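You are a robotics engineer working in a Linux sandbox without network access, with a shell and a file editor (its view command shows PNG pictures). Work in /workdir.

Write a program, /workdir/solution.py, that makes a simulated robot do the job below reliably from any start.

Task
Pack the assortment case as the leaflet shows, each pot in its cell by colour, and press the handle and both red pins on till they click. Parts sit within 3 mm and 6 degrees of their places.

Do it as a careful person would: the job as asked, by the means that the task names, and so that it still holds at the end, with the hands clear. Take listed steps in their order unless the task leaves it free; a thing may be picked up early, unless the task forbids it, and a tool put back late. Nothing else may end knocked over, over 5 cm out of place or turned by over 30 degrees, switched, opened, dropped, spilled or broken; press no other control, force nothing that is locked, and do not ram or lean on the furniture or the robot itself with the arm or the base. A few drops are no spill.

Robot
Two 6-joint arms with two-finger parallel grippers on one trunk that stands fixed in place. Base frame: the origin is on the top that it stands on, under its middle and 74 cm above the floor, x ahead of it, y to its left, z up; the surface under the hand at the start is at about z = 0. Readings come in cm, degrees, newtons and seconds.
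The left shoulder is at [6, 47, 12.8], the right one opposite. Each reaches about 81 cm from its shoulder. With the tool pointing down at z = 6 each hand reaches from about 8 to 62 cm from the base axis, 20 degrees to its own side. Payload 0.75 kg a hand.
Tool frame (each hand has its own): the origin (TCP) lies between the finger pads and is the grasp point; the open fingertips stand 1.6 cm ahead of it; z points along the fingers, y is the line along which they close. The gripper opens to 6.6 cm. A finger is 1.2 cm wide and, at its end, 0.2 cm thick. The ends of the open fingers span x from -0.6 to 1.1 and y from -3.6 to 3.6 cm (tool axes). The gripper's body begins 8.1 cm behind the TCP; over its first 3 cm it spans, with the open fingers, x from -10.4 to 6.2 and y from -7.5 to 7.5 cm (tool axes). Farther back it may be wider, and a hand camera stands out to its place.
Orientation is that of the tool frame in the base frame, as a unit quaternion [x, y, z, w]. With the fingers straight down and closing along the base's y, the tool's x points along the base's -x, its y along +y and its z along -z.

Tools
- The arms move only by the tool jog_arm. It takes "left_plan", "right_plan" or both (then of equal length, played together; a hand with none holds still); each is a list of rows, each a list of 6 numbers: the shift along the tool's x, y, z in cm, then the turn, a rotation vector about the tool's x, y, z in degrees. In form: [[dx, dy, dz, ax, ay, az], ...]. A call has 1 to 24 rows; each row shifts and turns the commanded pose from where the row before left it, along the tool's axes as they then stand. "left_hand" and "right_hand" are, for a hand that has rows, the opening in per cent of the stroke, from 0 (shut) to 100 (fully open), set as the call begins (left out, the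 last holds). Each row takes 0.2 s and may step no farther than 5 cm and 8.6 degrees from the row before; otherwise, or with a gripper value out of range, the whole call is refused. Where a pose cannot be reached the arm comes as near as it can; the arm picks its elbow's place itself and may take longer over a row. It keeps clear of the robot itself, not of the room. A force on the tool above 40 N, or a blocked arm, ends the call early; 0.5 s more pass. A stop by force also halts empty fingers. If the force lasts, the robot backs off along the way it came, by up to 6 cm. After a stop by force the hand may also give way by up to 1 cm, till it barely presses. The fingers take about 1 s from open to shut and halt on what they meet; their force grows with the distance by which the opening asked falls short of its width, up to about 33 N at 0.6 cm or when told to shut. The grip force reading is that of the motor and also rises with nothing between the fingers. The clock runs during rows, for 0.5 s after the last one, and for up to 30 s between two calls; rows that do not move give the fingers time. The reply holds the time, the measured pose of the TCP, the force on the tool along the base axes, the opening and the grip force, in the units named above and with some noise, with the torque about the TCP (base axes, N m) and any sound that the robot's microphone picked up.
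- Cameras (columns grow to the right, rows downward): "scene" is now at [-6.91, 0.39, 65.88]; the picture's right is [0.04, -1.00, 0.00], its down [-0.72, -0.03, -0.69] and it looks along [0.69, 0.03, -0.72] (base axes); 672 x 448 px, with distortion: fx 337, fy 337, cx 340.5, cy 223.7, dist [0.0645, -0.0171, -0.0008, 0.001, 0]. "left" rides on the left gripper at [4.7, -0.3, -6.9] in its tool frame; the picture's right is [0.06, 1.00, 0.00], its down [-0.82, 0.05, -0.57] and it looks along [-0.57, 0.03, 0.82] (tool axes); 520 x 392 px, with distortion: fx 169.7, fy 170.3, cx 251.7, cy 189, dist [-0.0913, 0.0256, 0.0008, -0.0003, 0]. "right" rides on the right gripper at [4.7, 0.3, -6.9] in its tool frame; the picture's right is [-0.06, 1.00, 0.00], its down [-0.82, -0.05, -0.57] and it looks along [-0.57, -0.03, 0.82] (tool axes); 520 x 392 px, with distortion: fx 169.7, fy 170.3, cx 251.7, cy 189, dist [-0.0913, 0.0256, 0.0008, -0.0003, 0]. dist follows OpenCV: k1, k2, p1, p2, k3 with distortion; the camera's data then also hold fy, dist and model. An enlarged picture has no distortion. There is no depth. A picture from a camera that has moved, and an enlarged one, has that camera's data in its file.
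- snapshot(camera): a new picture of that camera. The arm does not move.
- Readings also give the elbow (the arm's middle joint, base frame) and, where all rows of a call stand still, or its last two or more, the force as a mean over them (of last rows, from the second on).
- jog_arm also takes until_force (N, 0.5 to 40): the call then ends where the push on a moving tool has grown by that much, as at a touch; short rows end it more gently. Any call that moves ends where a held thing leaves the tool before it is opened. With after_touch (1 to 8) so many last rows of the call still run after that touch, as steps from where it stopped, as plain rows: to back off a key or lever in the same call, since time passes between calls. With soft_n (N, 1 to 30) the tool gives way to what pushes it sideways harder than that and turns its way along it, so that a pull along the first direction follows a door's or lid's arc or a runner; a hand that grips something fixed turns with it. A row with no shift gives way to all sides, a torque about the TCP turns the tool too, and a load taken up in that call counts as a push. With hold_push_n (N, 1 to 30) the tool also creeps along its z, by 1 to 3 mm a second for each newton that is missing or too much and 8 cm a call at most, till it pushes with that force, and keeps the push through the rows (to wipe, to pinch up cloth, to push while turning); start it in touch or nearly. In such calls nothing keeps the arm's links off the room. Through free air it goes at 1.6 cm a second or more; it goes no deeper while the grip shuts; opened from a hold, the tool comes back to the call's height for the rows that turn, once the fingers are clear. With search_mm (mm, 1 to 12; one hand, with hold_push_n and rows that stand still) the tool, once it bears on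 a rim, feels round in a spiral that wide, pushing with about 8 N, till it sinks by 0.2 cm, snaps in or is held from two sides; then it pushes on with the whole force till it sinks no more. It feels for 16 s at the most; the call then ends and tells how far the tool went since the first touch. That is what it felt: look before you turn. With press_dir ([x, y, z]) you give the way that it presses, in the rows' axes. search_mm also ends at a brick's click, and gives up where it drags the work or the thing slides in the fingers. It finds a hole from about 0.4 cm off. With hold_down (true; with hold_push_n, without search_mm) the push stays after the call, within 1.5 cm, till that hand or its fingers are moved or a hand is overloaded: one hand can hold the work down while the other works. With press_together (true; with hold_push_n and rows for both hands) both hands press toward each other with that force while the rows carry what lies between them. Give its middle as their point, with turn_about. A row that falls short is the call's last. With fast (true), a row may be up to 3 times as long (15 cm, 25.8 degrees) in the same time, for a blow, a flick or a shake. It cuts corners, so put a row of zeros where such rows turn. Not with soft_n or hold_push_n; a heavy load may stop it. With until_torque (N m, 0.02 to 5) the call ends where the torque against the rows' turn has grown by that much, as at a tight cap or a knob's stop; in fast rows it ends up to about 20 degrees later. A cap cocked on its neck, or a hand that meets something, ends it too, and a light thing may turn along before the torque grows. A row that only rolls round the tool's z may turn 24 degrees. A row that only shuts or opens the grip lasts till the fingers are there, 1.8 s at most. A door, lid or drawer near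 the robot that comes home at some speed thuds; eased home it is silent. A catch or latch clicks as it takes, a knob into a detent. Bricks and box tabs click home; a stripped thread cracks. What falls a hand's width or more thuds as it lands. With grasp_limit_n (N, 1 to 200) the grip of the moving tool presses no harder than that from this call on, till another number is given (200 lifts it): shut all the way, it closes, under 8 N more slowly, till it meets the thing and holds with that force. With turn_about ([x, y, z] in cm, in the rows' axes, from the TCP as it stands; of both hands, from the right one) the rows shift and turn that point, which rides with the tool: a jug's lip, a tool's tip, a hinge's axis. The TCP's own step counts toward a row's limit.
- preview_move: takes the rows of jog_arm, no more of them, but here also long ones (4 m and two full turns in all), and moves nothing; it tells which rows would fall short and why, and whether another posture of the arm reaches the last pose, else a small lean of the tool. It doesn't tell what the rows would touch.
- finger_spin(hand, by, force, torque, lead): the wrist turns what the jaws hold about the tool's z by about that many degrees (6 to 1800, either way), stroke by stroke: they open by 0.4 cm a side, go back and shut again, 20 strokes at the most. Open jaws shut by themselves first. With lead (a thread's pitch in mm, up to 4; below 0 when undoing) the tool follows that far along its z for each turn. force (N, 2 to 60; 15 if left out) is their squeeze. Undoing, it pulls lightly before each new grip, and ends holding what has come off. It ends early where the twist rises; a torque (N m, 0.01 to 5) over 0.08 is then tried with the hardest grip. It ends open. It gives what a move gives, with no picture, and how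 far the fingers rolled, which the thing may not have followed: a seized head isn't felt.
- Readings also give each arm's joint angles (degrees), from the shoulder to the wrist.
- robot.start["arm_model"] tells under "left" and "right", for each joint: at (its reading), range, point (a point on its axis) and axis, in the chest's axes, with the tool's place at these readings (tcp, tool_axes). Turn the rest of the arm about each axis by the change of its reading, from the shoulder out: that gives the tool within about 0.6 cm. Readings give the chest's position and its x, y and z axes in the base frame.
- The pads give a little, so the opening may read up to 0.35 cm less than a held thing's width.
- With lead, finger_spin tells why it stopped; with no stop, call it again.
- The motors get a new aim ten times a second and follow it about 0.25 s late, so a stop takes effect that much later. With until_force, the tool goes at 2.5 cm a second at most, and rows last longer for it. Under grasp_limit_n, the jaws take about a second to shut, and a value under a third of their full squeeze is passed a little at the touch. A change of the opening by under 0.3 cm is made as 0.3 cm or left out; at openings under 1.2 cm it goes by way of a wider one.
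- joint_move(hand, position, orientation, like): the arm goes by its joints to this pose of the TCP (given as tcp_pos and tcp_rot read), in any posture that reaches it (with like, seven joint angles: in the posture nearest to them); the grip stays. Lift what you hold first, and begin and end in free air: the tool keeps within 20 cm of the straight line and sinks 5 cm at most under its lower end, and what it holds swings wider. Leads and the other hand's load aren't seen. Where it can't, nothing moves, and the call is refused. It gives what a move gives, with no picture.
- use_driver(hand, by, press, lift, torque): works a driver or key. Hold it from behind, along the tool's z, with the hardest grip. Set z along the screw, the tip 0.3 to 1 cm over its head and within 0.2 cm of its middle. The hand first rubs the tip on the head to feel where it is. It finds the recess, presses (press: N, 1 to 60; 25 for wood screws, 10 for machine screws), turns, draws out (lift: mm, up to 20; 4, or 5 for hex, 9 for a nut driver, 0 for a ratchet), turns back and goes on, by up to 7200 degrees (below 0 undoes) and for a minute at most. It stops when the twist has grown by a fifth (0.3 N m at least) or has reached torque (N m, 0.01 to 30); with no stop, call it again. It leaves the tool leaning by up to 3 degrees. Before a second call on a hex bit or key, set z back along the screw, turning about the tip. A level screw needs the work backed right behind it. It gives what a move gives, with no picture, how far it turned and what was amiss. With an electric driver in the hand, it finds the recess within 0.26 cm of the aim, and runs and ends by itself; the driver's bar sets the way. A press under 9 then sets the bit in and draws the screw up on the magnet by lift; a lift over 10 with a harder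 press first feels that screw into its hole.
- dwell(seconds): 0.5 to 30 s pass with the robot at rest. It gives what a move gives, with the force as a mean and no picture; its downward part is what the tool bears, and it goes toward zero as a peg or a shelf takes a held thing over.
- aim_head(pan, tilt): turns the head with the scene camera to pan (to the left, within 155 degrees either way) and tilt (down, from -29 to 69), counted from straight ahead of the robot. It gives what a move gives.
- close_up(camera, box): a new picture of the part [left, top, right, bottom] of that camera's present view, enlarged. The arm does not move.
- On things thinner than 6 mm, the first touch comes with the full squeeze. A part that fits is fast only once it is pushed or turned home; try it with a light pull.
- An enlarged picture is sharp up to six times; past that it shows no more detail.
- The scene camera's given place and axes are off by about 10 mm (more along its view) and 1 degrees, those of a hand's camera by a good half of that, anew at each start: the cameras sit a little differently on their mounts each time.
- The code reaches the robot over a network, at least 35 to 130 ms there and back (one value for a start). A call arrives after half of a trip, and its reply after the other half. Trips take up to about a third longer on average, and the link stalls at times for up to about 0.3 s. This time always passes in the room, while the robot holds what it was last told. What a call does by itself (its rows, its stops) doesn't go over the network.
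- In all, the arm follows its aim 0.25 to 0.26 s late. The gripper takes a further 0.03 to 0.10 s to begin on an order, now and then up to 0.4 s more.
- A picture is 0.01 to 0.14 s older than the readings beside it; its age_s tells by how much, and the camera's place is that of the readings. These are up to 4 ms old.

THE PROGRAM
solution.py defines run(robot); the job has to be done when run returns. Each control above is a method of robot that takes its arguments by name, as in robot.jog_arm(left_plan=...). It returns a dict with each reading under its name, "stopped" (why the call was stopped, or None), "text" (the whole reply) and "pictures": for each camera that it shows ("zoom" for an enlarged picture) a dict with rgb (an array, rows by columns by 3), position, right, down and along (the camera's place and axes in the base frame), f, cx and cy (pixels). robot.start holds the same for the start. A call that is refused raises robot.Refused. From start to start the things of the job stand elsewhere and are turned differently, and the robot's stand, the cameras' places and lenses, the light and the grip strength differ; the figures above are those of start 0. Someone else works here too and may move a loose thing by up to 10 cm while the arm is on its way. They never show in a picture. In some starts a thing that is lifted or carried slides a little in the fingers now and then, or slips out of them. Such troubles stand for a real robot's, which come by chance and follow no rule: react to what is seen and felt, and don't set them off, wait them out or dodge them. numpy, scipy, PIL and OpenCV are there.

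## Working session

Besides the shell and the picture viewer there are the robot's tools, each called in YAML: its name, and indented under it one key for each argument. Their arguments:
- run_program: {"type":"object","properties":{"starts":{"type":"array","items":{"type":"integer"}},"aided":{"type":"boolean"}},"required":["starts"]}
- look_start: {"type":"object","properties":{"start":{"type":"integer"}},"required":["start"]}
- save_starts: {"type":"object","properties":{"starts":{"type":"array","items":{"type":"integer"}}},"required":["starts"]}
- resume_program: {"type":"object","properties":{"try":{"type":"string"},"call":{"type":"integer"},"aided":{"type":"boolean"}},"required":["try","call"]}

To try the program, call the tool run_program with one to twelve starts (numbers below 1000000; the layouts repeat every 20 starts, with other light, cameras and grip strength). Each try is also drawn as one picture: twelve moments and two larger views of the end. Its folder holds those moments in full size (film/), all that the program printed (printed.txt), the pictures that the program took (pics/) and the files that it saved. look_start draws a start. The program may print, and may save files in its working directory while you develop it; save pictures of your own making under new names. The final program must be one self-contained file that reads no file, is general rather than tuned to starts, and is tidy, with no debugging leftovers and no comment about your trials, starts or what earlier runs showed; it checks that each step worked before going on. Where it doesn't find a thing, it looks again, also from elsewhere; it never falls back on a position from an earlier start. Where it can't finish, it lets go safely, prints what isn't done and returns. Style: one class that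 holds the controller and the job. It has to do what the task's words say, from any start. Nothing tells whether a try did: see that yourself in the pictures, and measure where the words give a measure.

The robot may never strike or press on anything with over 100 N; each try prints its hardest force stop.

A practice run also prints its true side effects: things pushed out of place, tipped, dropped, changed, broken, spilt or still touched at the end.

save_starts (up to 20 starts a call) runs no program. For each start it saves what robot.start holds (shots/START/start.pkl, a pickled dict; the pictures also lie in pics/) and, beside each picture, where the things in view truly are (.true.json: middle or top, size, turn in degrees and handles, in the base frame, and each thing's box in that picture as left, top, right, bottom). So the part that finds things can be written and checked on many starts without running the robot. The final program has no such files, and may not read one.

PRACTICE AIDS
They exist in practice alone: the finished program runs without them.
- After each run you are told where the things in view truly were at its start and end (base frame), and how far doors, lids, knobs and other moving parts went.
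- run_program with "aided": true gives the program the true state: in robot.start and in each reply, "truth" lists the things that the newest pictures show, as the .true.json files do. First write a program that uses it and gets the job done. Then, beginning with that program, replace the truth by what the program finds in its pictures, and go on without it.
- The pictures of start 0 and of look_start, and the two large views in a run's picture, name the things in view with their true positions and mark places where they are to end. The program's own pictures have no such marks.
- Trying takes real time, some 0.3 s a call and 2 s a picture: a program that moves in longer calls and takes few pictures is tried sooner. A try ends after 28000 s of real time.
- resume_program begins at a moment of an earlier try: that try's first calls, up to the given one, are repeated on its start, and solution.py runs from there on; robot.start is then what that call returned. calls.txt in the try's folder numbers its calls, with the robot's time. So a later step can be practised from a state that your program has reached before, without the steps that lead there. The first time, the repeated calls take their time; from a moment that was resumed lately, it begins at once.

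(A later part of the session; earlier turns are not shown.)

```bash
cd /workdir && cat src/30_vision.py
```

```text
    # ------------------------------------------------------------------ the world model

    def place(self, name, T, parent=None, solids=None):
        """Puts a named frame at a pose in its parent, and gives it a shape if solids are named."""
        self.frames[name] = (parent, T)
        if solids is not None:
            self.shapes[name] = self.prepare(solids)

    def where(self, name):
        parent, T = self.frames[name]
        return T if parent is None else self.where(parent) @ T

    def rides_on(self, name, frame):
        return name is not None and (name == frame or self.rides_on(self.frames[name][0], frame))

    @staticmethod
    def prepare(solids):
        """Works out the faces of blocks and rods and a dense set of points along their edges."""
        solids = sorted(solids, key=lambda solid: solid[0])
        planes, rods, edges, hull = [], [], [], []

        def add(points, along, first, second, length):
            n = len(points)
            stretch = len(edges) * 32 + (np.arange(n) * np.ceil(length / 4) // n)
            if material != "blind" and length < 100:
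                parts = [np.broadcast_to(v, (n, 3)) for v in (points, along, first, second)]
                edges.append(np.column_stack(parts + [np.full(n, rounding), np.full(n, index),
                                                      stretch, np.full(n, length / n)]))

        for index, (kind, size, material, rounding) in enumerate(solids):
            if kind == "block":
                cube, faces = size.reshape(2, 2, 2, 3), {}
                for axis, side in itertools.product(range(3), range(2)):
                    a, b, c, d = np.take(cube, side, axis).reshape(4, 3)
                    normal, middle = unit(np.cross(d - a, c - b)), (a + b + c + d) / 4
                    normal = normal * np.sign(normal @ (middle - size.mean(0)))
                    faces[axis, side] = np.r_[normal, normal @ middle]
                planes.append(list(faces.values()))
                for (i, j), s, t in itertools.product(((0, 1), (0, 2), (1, 2)), range(2), range(2)):
                    a, b = np.take(np.take(cube, t, j), s, i)
                    length = np.linalg.norm(b - a)
                    n = int(min(length, 100) / 0.08) + 1
                    points = a + np.outer((np.arange(n) + 0.5) / n, b - a)
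                    add(points, unit(b - a), faces[i, s][:3], faces[j, t][:3], length)
                hull += list(size)
            else:
                x, y, low, high, radius = size
                rods.append(np.r_[size, material == "blind"])
                n = int(radius * 20) + 4
                for (z, side), quarter in itertools.product(((low, -1), (high, 1)), range(4)):
                    angle = (quarter + np.arange(n) / n) * np.pi / 2
                    out = np.column_stack([np.cos(angle), np.sin(angle), 0 * angle])
                    add([x, y, z] + radius * out, np.cross(Z, out), side * Z, out, radius * np.pi / 2)
                hull += list(box((x - radius, x + radius), (y - radius, y + radius), (low, high), "")[1])
        middle, half = (np.max(hull, 0) + np.min(hull, 0)) / 2, np.ptp(hull, axis=0) / 2
        return {"solids": solids, "planes": np.array(planes, np.float32).reshape(-1, 6, 4),
                "rods": np.array(rods).reshape(-1, 6), "edges": np.vstack(edges + [np.zeros((0, 16))]),
                "materials": np.array([MATERIALS.index(solid[2]) for solid in solids]),
                "middle": middle, "half": half, "radius": np.linalg.norm(hull - middle, axis=1).max()}

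    @staticmethod
    def pierce(shape, eye, rays):
        """Where rays enter each solid of a shape: distances (inf for a miss) and face normals."""
        rays = np.where(np.abs(rays) < 1e-9, 1e-9, rays)
        planes, rods = shape["planes"], shape["rods"]
        slope = planes[:, :, :3] @ rays.T.astype(np.float32)
        slope[slope == 0] = 1e-9
        cross = (planes[:, :, 3] - planes[:, :, :3] @ eye.astype(np.float32))[:, :, None] / slope
        entries = np.where(slope < 0, cross, -np.inf)
        enter, leave = entries.max(1), np.where(slope > 0, cross, np.inf).min(1)
        normals = np.take_along_axis(planes[:, :, :3], entries.argmax(1)[:, :, None], 1)
        offset = eye[:2] - rods[:, :2]
        a, b = (rays[:, :2] ** 2).sum(1), offset @ rays[:, :2].T
        room = b * b - a * ((offset ** 2).sum(1) - rods[:, 4] ** 2)[:, None]
        root = np.sqrt(np.maximum(room, 0))
        caps = (rods[:, 2:4, None] - eye[2]) / rays[:, 2]
        wall = (-b - root) / a
        radial = (offset[:, None] + wall[:, :, None] * rays[:, :2]) / rods[:, 4, None, None]
        radial = np.concatenate([radial, 0 * wall[:, :, None]], 2)
        facing = np.where((wall > caps.min(1))[:, :, None], radial, -np.sign(rays[:, 2:]) * Z)
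        enter = np.vstack([enter, np.maximum(wall, caps.min(1))])
        leave = np.vstack([leave, np.minimum((-b + root) / a, caps.max(1))])
        return np.where((enter < leave) & (enter > 0), enter, np.inf), np.vstack([normals, facing])

    def render(self, picture, pixels):
        """Casts rays through pixels: the solid each meets, its material, colour, veil of glass and depth."""
        C, n = self.where(picture["frame"]), len(pixels)
        rays = self.rays(picture, pixels)
        depth, tint = np.full(n, np.inf), np.full(n, np.inf)
        solid, material, up = np.full(n, -1), np.full(n, BLIND), np.zeros(n)
        for number, (name, shape) in enumerate(self.shapes.items()):
            T = self.where(name)
            toward = carry(T, shape["middle"]) - C[:3, 3]
            near = np.flatnonzero(toward @ toward - np.maximum(rays @ toward, 0) ** 2 < shape["radius"] ** 2)
            if not len(near):
                continue
            reach, normals = self.pierce(shape, carry(inverse(T), C[:3, 3]), rays[near] @ T[:3, :3])
            clear = shape["materials"] == GLASS
            tint[near] = np.minimum(tint[near], reach[clear].min(0, initial=np.inf))
            reach[clear] = np.inf
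            first, column = reach.argmin(0), np.arange(len(near))
            closer = reach[first, column] < depth[near]
            hit, first, column = near[closer], first[closer], column[closer]
            depth[hit], solid[hit] = reach[first, column], number * 1000 + first
            material[hit], up[hit] = shape["materials"][first], normals[first, column] @ T[2, :3]
        colour = PALETTE[material] * (0.6 + 0.4 * np.maximum(up, 0))[:, None]
        tinted = tint < depth
        colour[tinted] = 0.65 * colour[tinted] + 0.35 * PALETTE[GLASS]
        return solid, material, colour, tinted, depth

    # ------------------------------------------------------------------ fitting the model to pictures

    def project(self, picture, points):
        p = carry(inverse(self.where(picture["frame"])), points)
        return p[..., :2] / np.maximum(p[..., 2:], 1e-3) * picture["f"] + picture["centre"]

    def rays(self, picture, pixels):
        flat = (np.atleast_2d(pixels) - picture["centre"]) / picture["f"]
        return unit(np.column_stack([flat, np.ones(len(flat))])) @ self.where(picture["frame"])[:3, :3].T

    def outline(self, name, eye):
        """Edge points of a shape that face the eye: place, direction, rounding, solid, stretch and spacing."""
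        shape, T = self.shapes[name], self.where(name)
        eye, E = carry(inverse(T), eye), shape["edges"]
        view = unit(E[:, :3] - eye)
        first, second = (E[:, 6:9] * view).sum(1) < 0, (E[:, 9:12] * view).sum(1) < 0
        corner, rim = E[:, 6:9] + E[:, 9:12], unit(np.cross(E[:, 3:6], view))
        out = np.where((first & second)[:, None], unit(corner), rim * np.sign((rim * corner).sum(1))[:, None])
        rows = [np.column_stack([E[:, :3] + E[:, 12:13] * (out - corner), E[:, 3:6], E[:, 12:]])[first | second]]
        for k, (x, y, low, high, radius, blind) in enumerate(shape["rods"]):
            distance, n = np.hypot(eye[0] - x, eye[1] - y), int((high - low) / 0.08)
            for side in (-1, 1) if distance > radius and n and not blind else ():
                angle = np.arctan2(eye[1] - y, eye[0] - x) + side * np.arccos(radius / distance)
                row = [x + radius * np.cos(angle), y + radius * np.sin(angle), low, 0, 0, 1, 0,
                       len(shape["planes"]) + k, -4 * k - 2 + side, 0.08]
                rows.append(row + np.outer(np.arange(n) + 0.5, np.eye(10)[2] * (high - low) / n))
        rows = np.vstack(rows)
        return carry(T, rows[:, :3]), rows[:, 3:6] @ T[:3, :3].T, rows[:, 6], rows[:, 7].astype(int), rows[:, 8], rows[:, 9]

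    def probes(self, picture, names):
        """The model's edge points that the picture should show, with the colour step across each."""
        C, size = self.where(picture["frame"]), np.array(picture["rgb"].shape[1::-1])
        found = [np.zeros((0, 11))]
        for name in names:
            number = list(self.shapes).index(name)
            points, along, rounding, solid, stretch, spacing = self.outline(name, C[:3, 3])
            pixels, depth = self.project(picture, points), (points - C[:3, 3]) @ C[:3, 2]
            run = (self.project(picture, points + 0.01 * along) - pixels) * 100
            _, which, counts = np.unique(stretch, return_inverse=True, return_counts=True)
            covered = np.linalg.norm(run, axis=1) * spacing
            pitch = np.clip(covered * counts[which] / 7, 2 if name in self.parts else 4, 7)
            keep = np.arange(len(points)) * 0.618034 % 1 < covered / pitch
            keep &= ((pixels > 4) & (pixels < size - 5)).all(1) & (depth > 2)
            material = self.shapes[name]["materials"][solid]
            aside = 1.2 + 0.5 * rounding * picture["f"] / np.maximum(depth, 2)
            found.append(np.column_stack([points, pixels, unit(run) @ [[0, 1], [-1, 0]], number * 1000 + solid,
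                                          number * 1e6 + stretch, material, aside])[keep])
        F = np.vstack(found)
        pixels, normals, own = F[:, 3:5], F[:, 5:7], F[:, 7].astype(int)
        solid, material, colour, tinted, _ = (v.reshape(2, len(F), *v.shape[1:]) for v in self.render(
            picture, np.vstack([pixels - F[:, 10:] * normals, pixels + F[:, 10:] * normals])))
        steps, vivid, jar = self.colour_steps(material, colour), np.isin(F[:, 9], VIVID), F[:, 9] == JAR
        steps[:, jar] = np.outer(np.isin(material[0], DARK) * 1.0 - np.isin(material[1], DARK), (0.18, 0, 0))[jar]
        seen = np.where(F[:, 9] == GLASS, tinted[0] != tinted[1], (solid == own).any(0))
        seen &= (material != BLIND).all(0) & (np.linalg.norm(steps, axis=2) > 0.1).any(0)
        seen &= ~vivid | (material[0] != material[1]) & (material != BLACK).all(0)
        firm = ~jar & ~tinted.all(0) & ((material[0] != material[1]) | tinted.any(0))
        return {"points": F[seen, :3], "pixels": pixels[seen], "normals": normals[seen], "steps": steps[:, seen],
                "solid": own[seen], "stretch": F[seen, 8], "firm": firm[seen], "play": 0.028 + 0.014 * vivid[seen]}

    @staticmethod
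    def colour_steps(material, colour):
        """Two guesses at the step across edges: as drawn, and just the part that holds in any light."""
        tones = tone(PALETTE[material])
        plain, grey = tones[1] - tones[0], np.linalg.norm(tones[..., 1:], axis=2) < 0.15
        sure = np.column_stack([grey.all(0)] + 2 * [grey.any(0) & np.isin(material, VIVID).any(0)])
        return np.array([tone(colour[1]) - tone(colour[0]), plain * sure])

    @staticmethod
    def edge_hits(picture, probes, reach):
        """The best few picture edges across each probe: their offsets in pixels and their worth."""
        normals, expected = probes["normals"], probes["steps"]
        half = int(reach.max()) + 4
        line = probes["pixels"][:, None] + np.arange(-half, half + 1)[:, None] * normals[:, None]
        along = (normals @ [[0, 1], [-1, 0]])[:, None]
        profile = sum(cv2.remap(picture["rgb"], (line + k * along).astype(np.float32), None, cv2.INTER_LINEAR,
                                borderMode=cv2.BORDER_REPLICATE) for k in (-1.5, 0, 1.5)) / 3
        profile = cv2.GaussianBlur(profile, (5, 1), 0.8)
        sharp = np.linalg.norm(profile[:, 3:-1] - profile[:, 1:-3], axis=2)
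        step = tone(profile[:, 5:-1]) - tone(profile[:, 1:-5])
        agree = np.maximum((step * unit(expected)[:, :, None]).sum(3), 0)
        enough = np.clip(0.5 * np.linalg.norm(expected, axis=2, keepdims=True), 0.05, 0.28)
        worth = (agree / (np.linalg.norm(step, axis=2) + 1e-6) * np.minimum(agree / enough, 1)).max(0) ** 2
        before, peak, after = sharp[:, :-2], sharp[:, 1:-1], sharp[:, 2:]
        offsets = np.arange(3 - half, half - 2) + np.clip(
            (after - before) / np.maximum(2 * (2 * peak - before - after), 1e-6), -0.5, 0.5)
        worth *= (peak >= before) & (peak > after) & (np.abs(offsets) < reach[:, None])
        best = np.argsort(-worth, 1)[:, :4]
        return np.take_along_axis(offsets, best, 1), np.take_along_axis(worth, best, 1)

    def sensitivity(self, picture, probes, free):
        """How far each probe moves across its edge, in pixels, per twist of each free frame."""
        C, points, normals = self.where(picture["frame"]), probes["points"], probes["normals"]
        p = carry(inverse(C), points)
        slope = np.column_stack([normals, -(normals * p[:, :2]).sum(1) / p[:, 2]]) * picture["f"] / p[:, 2:]
        slope, columns = slope @ C[:3, :3].T, []
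        for frame in free:
            T = self.where(frame)
            moves = np.array([self.rides_on(name, frame) for name in self.shapes], float)
            sign = moves[probes["solid"] // 1000] - self.rides_on(picture["frame"], frame)
            local = slope @ T[:3, :3] * sign[:, None]
            columns += [local, np.cross(carry(inverse(T), points), local)]
        return np.hstack(columns), picture["f"] / p[:, 2]

    def fit(self, pictures, names, free):
        """Moves the free frames till the edges of the named shapes lie on those in the pictures.

        free maps each frame to a square root of its pose's covariance.  Returns these roots as they
        are afterwards, and for each shape how many of its edge points matched, out of how many, and a score.
        """
        starts = {frame: self.frames[frame][1] for frame in free}
        root = block_diag(*free.values())
        state, identity = np.zeros(root.shape[1]), np.eye(root.shape[1])
        information, result = identity, {name: np.zeros(3) for name in names}
        tries = int(np.clip(80 * np.linalg.norm(root), 24, 90))
        for looseness, count in ((1.0, tries), (0.15, 4), (0.0, 1)):
            rows = []
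            for picture in pictures:
                probes = self.probes(picture, [name for name in names if name != picture.get("skip")])
                if len(probes["solid"]):
                    J, scale = self.sensitivity(picture, probes, free)
                    A, blur = J @ root, np.hypot(0.8, probes["play"] * scale)
                    reach = np.minimum(3 * looseness * np.linalg.norm(A, axis=1), 70) + 2 + 2 * blur
                    _, stretch, counts = np.unique(probes["stretch"], return_inverse=True, return_counts=True)
                    share = 1 / (1 + counts[stretch] * (0.15 + (0.02 * scale) ** 2))
                    rows.append((A, *self.edge_hits(picture, probes, reach), share, blur,
                                 probes["solid"] // 1000, probes["firm"]))
            if not rows:
                break
            A, offsets, worth, share, blur, owner, firm = (np.concatenate(column) for column in zip(*rows))
            sway = np.linalg.norm(A, axis=1) * looseness
            guesses = self.random.normal(size=(count, len(state))) * looseness
            guesses[0] = 0
            for heat in (0.5, 0.35, 0.25, 0.17, 0.11, 0.07, 0.04, 0.02, 0, 0):
                width = np.hypot(blur, heat * sway)
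                miss = offsets - (guesses @ A.T)[:, :, None]
                belief = worth * np.exp(-0.5 * (miss / width[:, None]) ** 2)
                total = belief.sum(2) + 1e-9
                weight = total / (total + 0.15) * share * (blur / width) ** 2 / 0.4
                matrices = identity + (A.T * weight[:, None]) @ A
                pull = (weight * (belief * miss).sum(2) / total) @ A - state - guesses
                guesses = guesses + np.linalg.solve(matrices, pull[:, :, None])[:, :, 0]
            scores = (np.log1p(total / 0.15) - 0.7) * np.sqrt(share)
            best = np.argmax(scores.sum(1) - 0.5 * ((state + guesses) ** 2).sum(1))
            state, information = state + guesses[best], matrices[best]
            for frame, twist in zip(free, (root @ state).reshape(-1, 6)):
                self.frames[frame] = (self.frames[frame][0], starts[frame] @ nudge(twist))
            for name in names:
                own = owner == list(self.shapes).index(name)
                result[name] = np.array([(total[best, own & firm] > 0.2).sum(), (own & firm).sum(), scores[best, own].sum()])
        after = root @ np.linalg.cholesky(np.linalg.inv(information))
        roots = {frame: np.linalg.qr(after[6 * k:6 * k + 6].T, "r").T for k, frame in enumerate(free)}
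        return roots, result
```

```bash
cd /workdir && cat src/40_look.py src/45_search.py
```

```text
    # ------------------------------------------------------------------ looking

    @staticmethod
    def camera_pose(view):
        axes = Rotation.from_matrix(np.array([view["right"], view["down"], view["along"]]).T)
        return pose(view["position"], axes.as_matrix())

    def picture(self, camera, point=None, width=20.0):
        """A new picture without distortion; given a point, an enlarged one of that width around it."""
        frame, (f, centre, size) = f"{camera} camera", self.lenses[camera]
        if point is None:
            view = self.ask("snapshot", camera=camera)["pictures"][camera]
        else:
            p = carry(inverse(self.where(frame)), point)
            half = size * np.clip(f * width / max(p[2], 1) / size[0], 1 / 6, 1) / 2
            middle = np.clip(p[:2] / max(p[2], 1) * f + centre, half, size - half)
            corners = np.r_[middle - half, middle + half].round().astype(int).tolist()
            view = self.ask("close_up", camera=camera, box=corners)["pictures"]["zoom"]
        rgb = np.ascontiguousarray(view["rgb"])
        if view.get("dist") is not None:
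            lens = np.array([[view["f"], 0, view["cx"]], [0, view["fy"], view["cy"]], [0, 0, 1]])
            plain = np.array([[view["f"], 0, view["cx"]], [0, view["f"], view["cy"]], [0, 0, 1]])
            rgb = cv2.undistort(rgb, lens, np.array(view["dist"], float), None, plain)
        return {"rgb": rgb.astype(np.float32), "f": view["f"], "centre": np.array([view["cx"], view["cy"]]),
                "frame": frame, "read": self.camera_pose(view)}

    def flatten(self, picture, T, xs, ys):
        """Samples a picture on a grid in the x-y plane of a pose."""
        grid = np.stack([*np.meshgrid(xs, ys, indexing="ij"), np.zeros((len(xs), len(ys)))], -1)
        pixels = self.project(picture, carry(T, grid)).astype(np.float32)
        return cv2.remap(picture["rgb"], pixels, None, cv2.INTER_LINEAR, borderMode=cv2.BORDER_REPLICATE)

    def landmarks(self):
        """The shapes whose places are known well enough to steer by."""
        sure = [name for name, kind in self.parts.items() if "lid" not in kind and name not in self.held.values()
                and np.linalg.norm(self.doubt[name][:3]) < 0.2]
        return ["board", "case"] + sure

    @staticmethod
    def share(match, names):
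        """The share of some shapes' edge points that were found; a few points alone count for little."""
        found, sought, _ = sum(match[name] for name in names)
        return found / max(sought, 24)

    def views(self, hand, name, scene):
        """The hand's picture, an enlarged one of a part if that shows more, and the scene camera's if asked."""
        pictures = [self.picture(hand)]
        self.q[hand] = self.solve(hand, pictures[0]["read"] @ inverse(self.mount[hand]))
        self.draw_arm(hand)
        if name:
            f, centre, size = self.lenses[hand]
            pixels = np.clip(self.project(pictures[0], self.corners(self.shapes[name], self.where(name))), 0, size)
            middle, span = (pixels.max(0) + pixels.min(0)) / 2, ((np.ptp(pixels, axis=0) + 30) / size).max()
            if span < 0.72:
                point = carry(self.where(f"{hand} camera"), np.r_[middle - centre, f])
                pictures[0]["skip"] = name
                pictures.append(self.picture(hand, point, max(span, 0.36) * size[0]))
        if scene:
            self.place("scene view", pose(), "scene camera")
            picture = self.picture("scene", self.middle(name), 2 * self.shapes[name]["radius"] + 12)
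            pictures.append(dict(picture, frame="scene view"))
        return pictures

    def look(self, hand, parts=(), scene=False):
        """Fits the hand and some parts to new pictures.

        Tells for each part whether it was seen, or None if it is hidden.  Unseen parts keep their poses.
        """
        pictures = self.pictures = self.views(hand, parts[0] if parts else None, scene)
        verdicts = dict.fromkeys(parts)
        parts = [name for name in parts if sum(self.probes(picture, [name])["firm"].sum() for picture in pictures) > 24]
        slopes, before = self.expect(hand)
        names = [name for name in self.landmarks() if name not in verdicts] + parts
        fixed = [name for name in names if name != self.held[hand]]
        frames, start = dict(self.frames), self.where(hand)
        for slack in (1, 9):
            free = {hand: np.linalg.cholesky(before * slack), "case": self.doubt["case"]}
            free.update({name: self.doubt[name] for name in parts})
            free.update({"scene view": spread(0.01, 0.05)} if scene else {})
            roots, match = self.fit(pictures, names, free)
            self.steady[hand] = self.share(match, fixed) > 0.4
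            if self.steady[hand]:
                self.error_doubt[hand] *= slack
                self.learn(hand, slopes, before * slack, roots[hand] @ roots[hand].T, gap(start, self.where(hand)))
                break
            self.frames = dict(frames)
        else:
            self.error_doubt[hand][24:, 24:] += np.diag(ARM_DOUBT[24:] ** 2)
            roots, match = self.fit(pictures, parts, {name: self.doubt[name] for name in parts}) if parts else ({}, {})
        for name in parts:
            found, sought, score = match[name]
            verdicts[name] = bool(found + score > 0.5 * max(sought, 24))
            if verdicts[name]:
                self.doubt[name] = widen(roots[name], spread(0.02, 0.2))
            else:
                self.frames[name] = frames[name]
        return verdicts

    def reconsider(self, name, poses, doubt):
        """Fits a part to the last pictures from other poses.  Moves it, and returns True, if one is clearly better."""
        parent, present = self.frames[name]
        match = self.fit(self.pictures, [name], {name: spread(0.01, 0.1)})[1]
        best = 1.15 * max(match[name][2], 0) + 6, present, self.doubt[name]
        for T in poses:
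            self.place(name, T, parent)
            roots, match = self.fit(self.pictures, [name], {name: doubt})
            if match[name][2] > best[0] and self.share(match, [name]) > 0.55:
                best = match[name][2], self.frames[name][1], widen(roots[name], spread(0.05, 0.7))
        self.frames[name], self.doubt[name] = (parent, best[1]), best[2]
        return best[1] is not present

    def leeway(self, name, shift, degrees, axes=None):
        """The doubt in a part's pose from shifts along some axes and turns about them; the kit's if none are given."""
        D = inverse(self.where(name)) @ (pose(self.middle(name)) if axes is None else axes)
        R = D[:3, :3]
        return np.block([[R, np.cross(np.eye(3), D[:3, 3]) @ R], [np.zeros((3, 3)), R]]) @ spread(shift, degrees)

    @staticmethod
    def corners(shape, T):
        return carry(T, shape["middle"] + shape["half"] * list(itertools.product(SIDES, repeat=3)))

    def middle(self, name):
        return carry(self.where(name), self.shapes[name]["middle"])

    def add_part(self, kind, T, doubt, name=None):
        name = name or next(name for name in (f"{kind} {k}" for k in itertools.count(1)) if name not in self.parts)
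        self.parts[name], self.doubt[name] = kind, doubt
        self.place(name, T, None, KINDS[kind].solids)
        return name

    def drop_part(self, name):
        for table in (self.parts, self.doubt, self.frames, self.shapes):
            table.pop(name)

    # ------------------------------------------------------------------ finding the kit

    def find_kit(self):
        """Matches a drawing of the board to the scene picture, and sets the kit frame on it."""
        self.place("board", pose(), None, BOARD)
        self.place("case", pose(), None, CASE)
        self.place("lid", KINDS["lid"].homes[0], None, KINDS["lid"].solids)
        self.doubt["case"] = spread((0.06, 0.06, 0.01), (0.05, 0.05, 0.3))
        arms = {name: self.shapes.pop(name) for name in list(self.shapes) if name.startswith(HANDS)}
        self.place("overhead", pose((6, 0, 1000), np.column_stack([Y, X, -Z])))
        rows, columns = np.mgrid[:64, :156]
        overhead = {"frame": "overhead", "f": 2000, "centre": np.array([78, 32])}
        drawing = self.render(overhead, np.column_stack([columns.ravel(), rows.ravel()]))[2].reshape(64, 156, 3)
        self.shapes.pop("lid")
        self.shapes.update(arms)
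        picture, best = self.picture("scene"), (-1, None)
        self.place("scene camera", picture["read"], "base")
        for yaw in range(-24, 25, 2):
            T, xs, ys = pose(1.2 * Z, about(Z, yaw)), np.arange(0, 75, 0.5), np.arange(-75, 75, 0.5)
            flat = self.flatten(picture, self.where("base") @ T, xs, ys)
            scores = cv2.matchTemplate(*(np.float32(tone(im)) for im in (flat, drawing)), cv2.TM_CCOEFF_NORMED)
            _, score, _, (j, i) = cv2.minMaxLoc(scores)
            best = max(best, (score, T @ pose((xs[i + 20], ys[j + 78], -1.2))), key=lambda pair: pair[0])
        self.place("base", inverse(best[1]))
        self.note(self.reply)
        _, match = self.fit([picture], ["board", "case"], {"scene camera": spread(1.5, 1.2)})
        if best[0] < 0.4 or self.share(match, ["board", "case"]) < 0.3:
            raise Trouble("the kit is not in sight")
        self.place("neighbour", pose(), None, NEIGHBOUR)

    def sharpen_scene_camera(self):
        pictures = [self.picture("scene", (6, y, 2), 40) for y in (24, 0, -24)]
        free = {"scene camera": spread(0.7, 0.6), "case": self.doubt["case"]}
        self.fit(pictures, ["board", "case"], free)

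    def check_kit(self):
        """Follows the board, should it have been pushed."""
        before, picture = self.where("base"), self.picture("scene", (6, 0, 2), 75)
        match = self.fit([picture], ["board", "case"], {"base": spread((0.8, 0.8, 0.001), (0.001, 0.001, 1.5))})[1]
        if self.share(match, ["board", "case"]) < 0.45 or apart(before, self.where("base"))[0] < 0.15:
            self.place("base", before)
        self.note(self.reply)

    def find_camera_mount(self, hand):
        """Finds where the hand's camera truly sits, from the fingers' edges at two openings."""
        camera, doubt = f"{hand} camera", spread(0.6, 0.5)
        for opening in (FULL_OPENING, 2.5):
            self.grip(hand, opening)
            fingers = [f"{hand} finger {side}" for side in SIDES]
            picture = self.picture(hand, carry(self.where(hand), PAD), 16)
            doubt = widen(self.fit([picture], fingers, {camera: doubt})[0][camera], spread(0.02, 0.05))

    def read_leaflet(self):
        """Finds the leaflet by its view from above, and returns the colours of the cells in it."""
        picture, step = self.picture("scene", (26, 0, 8), 70), 0.1
        plane = pose((25, 0, LEAFLET_HEIGHT), LEAFLET_LEAN)
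        xs, ys = np.arange(-16, 16, step), np.arange(-36, 36, step)
        flat = tone(self.flatten(picture, plane, xs, ys))
        flat -= np.median(flat[flat[..., 0] > np.percentile(flat[..., 0], 80)], axis=0)
        u, v = np.mgrid[-40:41, -70:71] * step
        discs = [np.hypot(u - x, v - y) for x, y in LEAFLET_DISCS]
        drawing = np.dstack([-0.4 * ((abs(u) < 3.45) & (abs(v) < 6.45)), 0.7 * (np.min(discs, 0) < 1)])
        features = np.dstack([flat[..., 0], np.hypot(flat[..., 1], flat[..., 2])])
        _, score, _, (j, i) = cv2.minMaxLoc(cv2.matchTemplate(np.float32(features), np.float32(drawing), cv2.TM_CCOEFF_NORMED))
        hues = [np.median(flat[i:i + 81, j:j + 141, 1:][disc < 0.6], axis=0) for disc in discs]
        likeness = unit(hues) @ unit(tone(np.array([COLOURS[colour] for colour in CAPS]))[:, 1:]).T
        if score < 0.5 or likeness.max(1).min() < 0.8:
            raise Trouble("the leaflet cannot be read")
        eye = self.where("scene camera")[:3, 3]
        sight = carry(plane, (xs[i + 40], ys[j + 70], 0)) - eye
        self.place("leaflet", pose(eye + sight * (LEAFLET_HEIGHT - eye[2]) / sight[2], LEAFLET_LEAN), None, LEAFLET)
        return [CAPS[k] for k in likeness.argmax(1)]

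    # ------------------------------------------------------------------ searching for parts

    def sift(self, picture):
        """Notes on a coarse grid of a picture: depth, and for each material whether it shows where the model has none."""
        small = cv2.resize(picture["rgb"], None, fx=0.5, fy=0.5, interpolation=cv2.INTER_AREA)
        pixels = np.dstack(np.indices(small.shape[:2])[::-1]) * 2 + 0.5
        _, material, colour, _, depth = (v.reshape(*small.shape[:2], *v.shape[1:])
                                         for v in self.render(picture, pixels.reshape(-1, 2)))
        seen, expected = tone(small), tone(colour)
        ground = np.isin(material, [MATERIALS.index("table"), MATERIALS.index("board")])
        seen -= np.median((seen - expected)[ground], axis=0) if ground.any() else 0
        light = np.where(ground, np.clip((seen - expected)[..., 0], -0.3, 0.3), 0)
        seen[..., 0] -= cv2.medianBlur(np.uint8(light * 400 + 128), 61) / 400 - 0.32
        odd = np.where(material == BLIND, np.linalg.norm(seen[..., 1:], axis=2), np.linalg.norm(seen - expected, axis=2))
        miss = np.linalg.norm(seen[:, :, None] - tone(PALETTE), axis=3)
        for k, strength in itertools.product(VIVID, (0.65, 1.3)):
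            shade = tone(PALETTE[k]) * (1, strength, strength)
            miss[..., k] = np.minimum(miss[..., k], np.linalg.norm((seen - shade) * (0.5, 1, 1), axis=2))
        for level in (28, 58):
            miss[..., BLACK] = np.minimum(miss[..., BLACK], np.linalg.norm(seen - tone(np.full(3, level)), axis=2))
        votes = np.where((miss < odd[..., None]) & (miss < miss.min(2, keepdims=True) + 0.12), 1.0, -1.0)
        grain = cv2.morphologyEx(seen[..., 0], cv2.MORPH_GRADIENT, np.ones((3, 3)))
        votes[..., JAR], votes[..., GLASS] = np.where(np.maximum(odd, grain * 1.5) > 0.1, 0.5, -0.5), 0
        specks = cv2.morphologyEx(seen[..., 0], cv2.MORPH_BLACKHAT, np.ones((13, 13))) > 0.08
        specks &= (np.linalg.norm(seen[..., 1:], axis=2) < 0.25) & (cv2.erode(np.uint8(ground), np.ones((3, 3))) > 0)
        votes[..., MATERIALS.index("case")] = np.where(specks, 1, -1)
        votes[(material == BLIND) & (odd < 0.5)] = 0
        for known in np.unique(material):
            votes[cv2.dilate(np.uint8(material == known), np.ones((3, 3))) > 0, known] = 0
        picture.update(rays=self.rays(picture, pixels.reshape(-1, 2)).reshape(small.shape), depth=depth, votes=votes)

    def support(self, picture, shape, T, stride=1):
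        """The sum of the votes for a shape at a pose, and how many pixels could have voted for it."""
        pixels = np.clip(self.project(picture, self.corners(shape, T)) / 2, 0, 2000).astype(int)
        window = tuple(slice(along.min(), along.max() + 1, stride) for along in pixels.T[::-1])
        rays, eye = picture["rays"][window].reshape(-1, 3), self.where(picture["frame"])[:3, 3]
        reach = self.pierce(shape, carry(inverse(T), eye), rays @ T[:3, :3])[0]
        reach[shape["materials"] == GLASS] = np.inf
        shown = np.flatnonzero(reach.min(0) < picture["depth"][window].ravel())
        materials = shape["materials"][reach.argmin(0)[shown]]
        return picture["votes"][window].reshape(-1, len(MATERIALS))[shown, materials].sum(), (materials != JAR).sum()

    def relief(self):
        """Heights of all that a part could lie on, on a half-centimetre grid about the kit frame."""
        shapes, rows = self.shapes, np.dstack(np.indices((200, 260))[::-1]).reshape(-1, 2)
        self.shapes = {name: shape for name, shape in shapes.items() if not any(
            self.rides_on(name, hand) or name.startswith(hand) for hand in HANDS) and name != "leaflet"}
        depth = self.render({"frame": "overhead", "f": 2000, "centre": np.array([130, 100])}, rows)[4]
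        self.shapes = shapes
        return 1000 - depth.reshape(200, 260) / np.sqrt(1 + ((rows - (130, 100)) ** 2).sum(1) / 4e6).reshape(200, 260)

    @staticmethod
    def rested(shape, T, ray, relief, bounds=(-9, 9)):
        """Shifts a pose along a line of sight till the shape rests on what lies under it."""
        rise = 0.0
        for _ in range(3):
            spots = carry(T, shape["edges"][::8, :3]) + ray * rise / ray[2]
            cells = np.clip(np.round((spots[:, :2] - (6, 0)) * 2 + (100, 130)).astype(int), 0, (199, 259))
            rise = np.clip(rise + np.percentile(relief[cells[:, 0], cells[:, 1]] - spots[:, 2], 90), *bounds)
        return pose(ray * rise / ray[2]) @ T

    def lying_poses(self, kind, shape, eye, ray, relief, leaning):
        """Poses in which a part could rest, or also lean on something, with its anchor on a line of sight."""
        poses, long, rests = [], shape["radius"] > 8, [rest[:3, :3] for rest in kind.rests]
        if leaning:
            slopes = [0] if kind.turns > 2 else [0, -10, 10] if long else [0, -15, 15, -35, 35]
            rests += [about(X, slope) @ about(Y, roll) for slope in slopes for roll in range(0, 180, 18)]
        for rest in rests:
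            for yaw in range(0, 360, 6 if long else 15) if kind.turns == 2 or abs(rest[2, 2]) < 0.99 else [0]:
                R = about(Z, yaw) @ rest
                T = self.rested(shape, pose(eye + ray * (3 - eye[2]) / ray[2] - R @ kind.anchor, R), ray, relief)
                x, y, z = carry(T, kind.anchor)
                if z < 13 and -28 < x < 34 and -45 < y < 55:
                    poses.append(T)
        return poses

    def try_pose(self, kind, T, doubt, pictures):
        """Fits a new part from a pose.  Returns a score, which is 0 if it does not match, and its pose."""
        name = self.add_part(kind, T, doubt)
        match = self.fit(pictures, [name], {name: doubt})[1]
        strayed = np.linalg.norm(np.linalg.solve(doubt, gap(T, self.where(name))))
        T, shape = self.where(name), self.shapes[name]
        self.drop_part(name)
        votes, area = np.sum([self.support(picture, shape, T) for picture in pictures], 0)
        share, vivid = self.share(match, [name]), KINDS[kind].colour in CAPS
        sound = share > 0.5 and votes > 0.4 * area or share > 0.58 and not vivid
        score = max(votes, 0) + 4 * match[name][0]
        if len(pictures) > 1:
            sunk = -self.distance(carry(T, shape["edges"][:, :3]), self.arm_shapes()).min()
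            score = max(match[name][2], 0) * np.exp(-(max(sunk - 0.15, 0) / 0.4) ** 2)
        return sound * (strayed < 5) * score * np.exp(-strayed ** 2 / 60), T

    def spot_at_home(self, kind, picture):
        """The pose of one more part of a kind that a sifted picture shows in its rack."""
        model, shape = KINDS[kind], self.prepare(KINDS[kind].solids)
        doubt = spread((0.15, 0.15, 0.02), (0.3, 1.5 if "divider" in kind else 0.3, 1.5))
        for T in model.homes:
            votes, area = self.support(picture, shape, T)
            free = all(np.linalg.norm(self.where(name)[:3, 3] - T[:3, 3]) > 1.5 for name in self.parts)
            if free and area and (votes > 0.2 * area or model.colour not in CAPS):
                score, fitted = self.try_pose(kind, T, doubt, [picture])
                if score and apart(T, fitted)[0] < 0.5:
                    return fitted

    def patches(self, picture, model):
        """The lines of sight to the patches of a part's colour in a sifted picture, those of its size first."""
        mask = np.uint8(picture["votes"][..., MATERIALS.index(model.colour)] > 0)
        height, blobs = self.where(picture["frame"])[2, 3] - 2, np.zeros((0, 3))
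        for size in (2, 3 + 2 * int(0.12 * picture["f"] / height)):
            opened = cv2.morphologyEx(mask, cv2.MORPH_OPEN, np.ones((size, size)))
            _, _, stats, centres = cv2.connectedComponentsWithStats(opened)
            new = [(*centre, area) for centre, area in zip(centres[1:], stats[1:, 4])
                   if (np.hypot(*(blobs[:, :2] - centre).T) > 2).all()]
            blobs = np.vstack([blobs, np.reshape(new, (-1, 3))])
        rays = self.rays(picture, blobs[:, :2] * 2 - 0.5)
        misfit = np.abs(np.log(blobs[:, 2] * (2 * height / rays[:, 2] / picture["f"]) ** 2 / model.area))
        return [rays[k] for k in np.argsort(misfit) if rays[k, 2] < -0.2 and misfit[k] < 1.8]

    def spot_loose(self, kind, pictures, hints=()):
        """The pose of one more part of a kind, wherever it lies; it takes two pictures to find one that leans."""
        model, shape, relief = KINDS[kind], self.prepare(KINDS[kind].solids), self.relief()
        stereo, guesses = len(pictures) > 1, []
        for picture in pictures:
            self.sift(picture)
            eye = self.where(picture["frame"])[:3, 3]
            for ray in self.patches(picture, model)[:3 if stereo else 12]:
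                guesses += self.lying_poses(model, shape, eye, ray, relief, stereo and model.grasps)
        stride = 3 if stereo and model.area > 15 else 1
        votes = np.array([sum(max(self.support(picture, shape, T, stride)[0], 0) for picture in pictures) for T in guesses])
        distinct = list(hints)
        for k in np.argsort(-votes)[:(votes > 0).sum()]:
            if len(distinct) < (40 if stereo else 8) and all(np.any(np.greater(apart(guesses[k], T), (3, 20))) for T in distinct):
                distinct.append(guesses[k])
        fits = [self.try_pose(kind, T, self.resting_doubt(kind, T), pictures) for T in distinct]
        score, T = max(fits, key=lambda pair: pair[0], default=(0, None))
        if score:
            return T if stereo else self.rested(shape, T, carry(T, model.anchor) - eye, relief, (-0.3, 1))

    @staticmethod
    def resting_doubt(kind, T):
        """How far a part that was put down somehow may be from a guessed pose."""
        level = abs(T[2, 2]) > 0.9998
        root = spread((0.6, 0.6, 0.3), (0.7, 0.7, 8)) if level else spread((0.6, 0.6, 0.45), 8)
        middle = T[:3, :3] @ KINDS[kind].anchor
        root[:3, 3:] = np.cross(np.eye(3), middle) @ root[3:, 3:]
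        return block_diag(T[:3, :3].T, T[:3, :3].T) @ root

    def missing(self):
        return list((self.kit - Counter(self.parts.values())).elements())

    def gather(self, pictures):
        """Adds to the model the missing parts that the scene camera's pictures show: first those in the racks."""
        for picture in pictures:
            self.sift(picture)
            for kind in self.missing():
                T = self.spot_at_home(kind, picture)
                if T is not None:
                    self.add_part(kind, T, spread((0.1, 0.1, 0.02), 0.7))
        for picture in pictures:
            for kind in self.missing():
                T = self.spot_loose(kind, [picture])
                if T is not None:
                    T = self.spot_loose(kind, [self.picture("scene", carry(T, KINDS[kind].anchor), 30)])
                if T is not None:
                    self.add_part(kind, T, self.resting_doubt(kind, T))

    def hover(self, point, width):
        """Brings a free hand to where its camera shows a place of some width, and returns that hand."""
        hand = min(HANDS, key=lambda hand: 99 * bool(self.held[hand]) + abs(self.where(f"{hand} stand")[1, 3] - point[1]))
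        self.park(other(hand))
        self.travel(hand, self.viewpoint(hand, pose(point, ACROSS), 3 + 0.35 * width), FULL_OPENING)
        return hand

    def two_views(self, point, width):
        """Pictures of a place from a free hand and from the scene camera."""
        hand = self.hover(point, width)
        self.look(hand)
        return [self.picture(camera, point, width) for camera in (hand, "scene")]

    def make_sure(self, name):
        """Has a closer look at a part that was only glimpsed."""
        if name not in self.held.values() and np.linalg.norm(self.doubt[name][:3]) > 0.8:
            kind, T = self.parts[name], self.where(name)
            pictures = self.two_views(self.middle(name), 2 * self.shapes[name]["radius"] + 9)
            self.drop_part(name)
            better = self.spot_loose(kind, pictures, [T])
            T = T if better is None else better
            self.add_part(kind, T, 0.5 * self.resting_doubt(kind, T), name)

    def search(self, kind=None):
        """Looks for missing parts with the scene camera; for one of the given kind, also with the hands."""
        for hand in HANDS:
            self.park(hand)
        self.gather([self.picture("scene", (4, y, 0), 58) for y in (-28, 28, 0)])
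        if kind in self.missing():
            self.gather([self.picture("scene")])
        for x, y in (self.lost_at[:2], (8, 28), (8, 8), (8, -8), (8, -28), (-12, -18), (-12, 0), (-12, 18)):
            if kind in self.missing():
                T = self.spot_loose(kind, self.two_views(np.array([x, y, 2]), 34))
                if T is not None:
                    self.add_part(kind, T, self.resting_doubt(kind, T))
```

```bash
cd /workdir && cat src/50_plan.py
```

```text
    # ------------------------------------------------------------------ keeping clear, and choosing grasps

    @staticmethod
    def hand_balls(opening):
        """Points on a hand, each with the room that it should keep: none at the fingertips."""
        balls = [(4.9, 0, -7.2, 1.8), (0, 0, -14, 5), (0, 0, -20, 5), (-7.5, 0, -12, 4.5)]
        for z in (1.5, 1.1, 0.7, 0.3, -0.2, -0.8, -1.5, -2.3, -3.2, -4.2, -5.2, -6.5):
            low, high, inner, outer = (np.interp(-z, -FINGER[:, 0], FINGER[:, k]) for k in range(1, 5))
            balls += [(x, side * (opening / 2 + y), z, 0.04 * (1.5 - z))
                      for x in np.linspace(low, high, 4) for y in (inner, outer) for side in SIDES]
        balls += [(x, y, z, 1.3) for x in np.linspace(-2.4, 5.4, 5) for y in np.linspace(-7, 7, 8) for z in (-8.8, -11)]
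        balls += [(x, y, -8.8, 1.3) for x in (-4.3, -6.2, -8, -9.8) for y in (-2.4, 0, 2.4)]
        return np.array(balls)

    def distance(self, points, ignore=()):
        """How far points lie from the nearest solid, up to about 7 cm; negative inside one."""
        result = np.full(len(points), 7.0)
        for name, shape in self.shapes.items():
            if any(self.rides_on(name, frame) for frame in ignore):
                continue
            local = carry(inverse(self.where(name)), points).astype(np.float32)
            near = np.flatnonzero((np.abs(local - shape["middle"]) < shape["half"] + 7).all(1))
            local, planes, rods = local[near].T, shape["planes"], shape["rods"][:, :, None]
            blocks = (planes[:, :, :3] @ local - planes[:, :, 3:]).max(1)
            radial = np.hypot(local[0] - rods[:, 0], local[1] - rods[:, 1]) - rods[:, 4]
            rounds = np.maximum(radial, np.maximum(rods[:, 2] - local[2], local[2] - rods[:, 3]))
            result[near] = np.minimum(result[near], np.vstack([blocks, rounds]).min(0))
        return result

    def clearance(self, hand, q, opening, ignore=(), load=None):
        """The room left around the hand, its forearm and its load, for each row of joint angles."""
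        balls = self.hand_balls(opening)
        if load:
            points = carry(self.frames[load][1], self.shapes[load]["edges"][::6, :3])
            balls = np.vstack([balls, np.column_stack([points, np.zeros(len(points))])])
        elbow, wrist, tool = self.true_chain(hand, q)
        points = balls[:, :3] @ np.swapaxes(tool[:, :3, :3], 1, 2) + tool[:, None, :3, 3]
        forearm = np.linspace(elbow[:, :3, 3], wrist[:, :3, 3], 7, axis=1)
        points, room = np.concatenate([points, forearm], 1), np.r_[balls[:, 3], np.full(7, 5.0)]
        own = [hand, f"{hand} forearm", f"{hand} upper arm"]
        return (self.distance(points.reshape(-1, 3), own + list(ignore)).reshape(len(q), -1) - room).min(1)

    @staticmethod
    def strain(q, reserve=0):
        """What it costs an arm to take rows of joint angles: more near its limits, and inf beyond."""
        margin = np.degrees(np.minimum(q - JOINT_LIMITS[0], JOINT_LIMITS[1] - q)) - reserve
        cost = 0.5 * np.exp(-np.maximum(margin, 0) / 8).sum(-1) + 0.08 * q[..., 3] ** 2 + 0.02 * q[..., 5] ** 2
        return np.where(margin.min(-1) > 0, cost + 5 * np.exp(-q[..., 2] / 0.2), np.inf)

    def arm_shapes(self):
        return [name for name in self.shapes if name.startswith(HANDS) and not name.endswith("stand")]

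    @staticmethod
    def spins(turns):
        return hinge(2, np.arange(turns) * 2 * np.pi / turns, 0)

    def site_costs(self, hand, name, T, holds, gape):
        """For each grasp, the best tool pose on a part that has the pose T, and what that costs."""
        turns, ignore = KINDS[self.parts[name]].turns, [name] + self.arm_shapes()
        poses = T @ self.spins(turns) @ np.array([hold.pose for hold in holds])[:, None]
        q, tilt = self.joints_for(hand, poses), np.degrees(np.arccos(np.clip(-poses[..., 2, 2], -1, 1)))
        slack = -LAST_RESERVE if name in self.held.values() and len(holds) == 1 else 0
        cost = self.strain(q, slack) + self.strain(self.joints_for(hand, backed(poses, 5)), slack) + (tilt / 30) ** 2
        cost[tilt > 65] = np.inf
        for k, hold in enumerate(holds):
            fit, extra = np.flatnonzero(cost[k] < cost[k].min() + 2.5), np.full(turns, np.inf)
            if len(fit):
                room = self.clearance(hand, q[k, fit], hold.width + gape, ignore)
                extra[fit] = np.where(room > -0.2, 2 * np.maximum(0.8 - room, 0) ** 2 + 20 * np.maximum(-room, 0), np.inf)
            cost[k] += extra
        return poses[np.arange(len(holds)), cost.argmin(1)], cost.min(1)

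    def spare_site(self, name):
        """A free place in front of the board, in reach of both hands, where a part can be stood."""
        middle = self.where("base")[1, 3]
        spots = np.array([(x, middle + y, 2.5) for y in (0, -6, 6, -12, 12) for x in (-12, -15)])
        ring = [(x, y, 0) for x in (-2.5, 0, 2.5) for y in (-5, 0, 5)]
        room = [self.distance(spot + ring, ["table", name] + self.arm_shapes()).min() for spot in spots]
        return Site("table", pose(spots[np.argmax(np.minimum(room, 2))] * (1, 1, 0)))

    def endings(self, hand, name, holds, sites):
        """For each grasp, what it costs to put a part down at the best of some sites, and that site."""
        best = [(np.inf, None, False)] * len(holds)
        for (frame, T), onward in sites:
            poses, costs = self.site_costs(hand, name, self.where(frame) @ T, holds, 0.7)
            for k, hold in enumerate(holds):
                if costs[k] + hold.cost + onward < best[k][0] and (hold.final or onward):
                    turned = inverse(self.where(frame)) @ poses[k] @ inverse(hold.pose)
                    best[k] = costs[k] + hold.cost + onward, Site(frame, turned), not onward
        return best

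    def route(self, name, site):
        """The best way to get a part to a site: directly, from hand to hand, or by a spare place."""
        kind, sites, starts = KINDS[self.parts[name]], [(site, 0)], {}
        for hand in HANDS:
            if self.held[hand] == name:
                hold = self.grasp[hand]._replace(pose=inverse(self.frames[name][1]))
                starts[hand] = [hold], [None], np.zeros(1)
            elif name not in self.held.values():
                starts[hand] = kind.grasps, *self.site_costs(hand, name, self.where(name), kind.grasps, GAPE)

        def direct():
            return min((Route(costs[k] + cost, hand, holds[k], picks[k], None, *ending)
                        for hand, (holds, picks, costs) in starts.items()
                        for k, (cost, *ending) in enumerate(self.endings(hand, name, holds, sites))),
                       key=lambda route: route.cost)

        best = direct()
        if best.cost > DETOUR and self.parts[name].endswith(("pot", "handle")) and "lid" not in name:
            spare = self.spare_site(name)
            onward = min(np.min(self.site_costs(hand, name, spare.pose, kind.grasps, GAPE)[1] + [
                ending[0] for ending in self.endings(hand, name, kind.grasps, sites)]) for hand in HANDS)
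            sites.append((spare, DETOUR + onward))
            best = direct()
        for hand, (holds, picks, costs) in starts.items():
            if costs.min() + DETOUR < best.cost and "lid" not in name:
                best = self.passing_route(name, hand, holds, picks, costs, sites, best)
        return best

    def aloft(self, anchor, count=4000):
        """Random poses in the base frame that have an anchor point in the free air between the arms."""
        poses = np.tile(np.eye(4), (count, 1, 1))
        poses[:, :3, :3] = Rotation.from_quat(self.random.normal(size=(count, 4))).as_matrix()
        poses[:, :3, 3] = self.random.uniform((15, -10, 12), (27, 10, 19), (count, 3)) - poses[:, :3, :3] @ anchor
        return poses

    def passing_route(self, name, giver, holds, picks, costs, sites, best):
        """A route with a meeting of the hands above the free table, if one beats the best so far."""
        kind, taker = KINDS[self.parts[name]], other(giver)
        endings = self.endings(taker, name, kind.grasps, sites)
        takes = [(hold._replace(pose=spin @ hold.pose), ending) for hold, ending in zip(kind.grasps, endings)
                 if ending[0] + costs.min() + DETOUR < best.cost for spin in self.spins(min(kind.turns, 12))]
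        gives = np.flatnonzero(np.isfinite(costs))
        if not takes:
            return best
        meetings = self.aloft(kind.anchor)

        def effort(hand, tool):
            T = meetings @ tool
            return (self.strain(self.solve(hand, T), 5) + 0.5 * (1 + T[:, 2, 2]) ** 2).astype(np.float32)

        taking = np.array([effort(taker, hold.pose) + effort(taker, hold.pose @ pose(-9 * Z)) for hold, _ in takes])
        options, count = [], max(2, min(200 // (len(gives) * len(takes)), 20))
        for k in gives:
            efforts = effort(giver, holds[k].pose) + taking / 2
            for (hold, ending), row in zip(takes, efforts):
                if np.linalg.norm((hold.pose - holds[k].pose) @ (0, 0, -11, 1)) > 16:
                    options += [(costs[k] + DETOUR + row[m] + ending[0], k, hold, self.where("base") @ meetings[m])
                                for m in np.argpartition(row, count)[:count]]
        for cost, k, hold, T in sorted(options, key=lambda option: option[0])[:1500]:
            if cost < best.cost and self.can_meet(name, giver, holds[k], taker, hold, T):
                return Route(cost, giver, holds[k], picks[k], (T, hold), None, False)
        return best

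    def can_meet(self, name, giver, given, taker, taken, T):
        """Whether both hands have room to hold a part at pose T, and to come and go."""
        saved, room = (self.q[giver], self.opening[giver]), np.inf
        for back in (0, 6):
            self.q[giver] = self.joints_for(giver, T @ given.pose @ pose(-back * Z))
            self.opening[giver] = given.width + GAPE
            self.draw_arm(giver)
            ways = T @ taken.pose @ np.array([pose(-far * Z) for far in ((0,) if back else (0, 3, 9))])
            room = min(room, self.clearance(taker, self.joints_for(taker, ways), taken.width + GAPE, [name]).min())
            if room > 0.2:
                own = self.clearance(giver, self.q[giver][None], given.width, [name] + self.arm_shapes())[0]
                room = min(room, own - 1, 1 - self.strain(self.q[giver]) / 10)
            if room <= 0.2:
                break
        self.q[giver], self.opening[giver] = saved
        self.draw_arm(giver)
        return room > 0.2

    def viewpoint(self, hand, T, distance=8):
        """A tool pose from which the hand's camera sees a frame's origin, from its x side if it can.

        The arm should not hide that place from the scene camera.
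        """
        leans = [np.eye(3)] + [about(about(Z, way) @ X, tilt) for way in range(0, 360, 45) for tilt in (15, 30, 45)]
        poses = np.array([pose(T[:3, 3], lean @ about(Z, yaw) @ DOWN) @ pose((0.4 * distance, 0, -distance))
                          for lean in leans for yaw in range(0, 360, 30)])
        q, sight = self.joints_for(hand, poses), unit((poses @ self.mount[hand])[:, :3, 3] - T[:3, 3])
        cost = self.strain(q) + 0.3 * np.linalg.norm(q - self.q[hand], axis=1) + 3 * (1 + poses[:, 2, 2])
        elbow, wrist, tool = (frames[:, :3, 3] - T[:3, 3] for frames in self.true_chain(hand, q))
        for points, radius in (((tool + wrist) / 2, 11), (wrist, 6), ((3 * wrist + elbow) / 4, 6), ((wrist + elbow) / 2, 6)):
            aside = np.linalg.norm(np.cross(points, unit(self.where("scene camera")[:3, 3] - T[:3, 3])), axis=1)
            cost += 0.3 * np.maximum(radius - aside, 0)
        return self.roomy(hand, poses, cost + 6 * np.maximum(0.5 - np.abs(sight @ T[:3, 0]), 0))

    def showing_pose(self, hand):
        """A tool pose in which the scene camera sees a held part from the side of a finger."""
        poses = self.where("base") @ self.aloft(PAD)
        q, sight = self.joints_for(hand, poses), unit(self.where("scene camera")[:3, 3] - poses[:, :3, 3])
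        cost = self.strain(q, 5) + 0.3 * np.linalg.norm(q - self.q[hand], axis=1) + 2 * (1 + poses[:, 2, 2])
        return self.roomy(hand, poses, cost + 10 * np.maximum(0.85 - np.abs((sight * poses[:, :3, 1]).sum(1)), 0))

    def roomy(self, hand, poses, costs):
        """The cheapest of some tool poses that leaves room around the hand."""
        for T in poses[np.argsort(costs)[:np.isfinite(costs).sum()]]:
            if self.clearance(hand, self.joints_for(hand, T)[None], FULL_OPENING, load=self.held[hand])[0] > 1.2:
                return T
        raise Trouble("there is no place to look from")

    def travel(self, hand, T, opening=None):
        """Takes the tool to a pose by its joints, lifting the arm on the way as far as it takes."""
        if not self.in_step[hand]:
            self.get_in_step(hand)
        start, goal = self.q[hand], self.joints_for(hand, T)
        if opening is not None and abs(opening - self.opening[hand]) > 0.15:
            self.grip(hand, opening)
        share = self.eased(max(np.degrees(np.abs(goal - start) * (1.5, 1.5, 1.2, 1, 1, 1)).max() / 5, 4))
        level, best = start + np.outer(share, goal - start), (-np.inf, None)
        for lift in np.radians([0, 2, 4, 7, 11, 16, 24]):
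            path = level
            if lift:
                up = np.outer(self.eased(np.degrees(lift) / 2), -lift * np.eye(6)[1])
                path = np.vstack([start + up, level + up[-1], goal + up[-1] - up])
            room = self.clearance(hand, np.vstack([start, path]), self.opening[hand], load=self.held[hand])
            way = np.r_[0, np.cumsum(np.linalg.norm(np.diff(np.vstack([start, path]), axis=0), axis=1))]
            wanted = np.minimum(np.minimum(room[0] + 3 * way, room[-1] + 3 * (way[-1] - way)) - 0.15, 0.9)
            best = max(best, ((room - wanted).min(), path), key=lambda pair: pair[0])
            if best[0] >= 0:
                break
        if min(best[0], room[-1]) < -0.8:
            raise Trouble("there is no clear way for the arm")
        if not self.follow(hand, best[1]) or apart(self.where(hand), T)[0] > 2:
            raise Trouble("the arm met something on its way")

    def rest_pose(self, hand):
        side = np.sign(self.shoulder[hand][1])
        return self.where("base") @ pose((22, side * 50, 20), DOWN)

    def park(self, hand):
        """Folds an arm back, out of the other's way and out of the scene camera's view of the kit."""
        if apart(self.where(hand), self.rest_pose(hand))[0] > 3:
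            self.travel(hand, self.rest_pose(hand))
```

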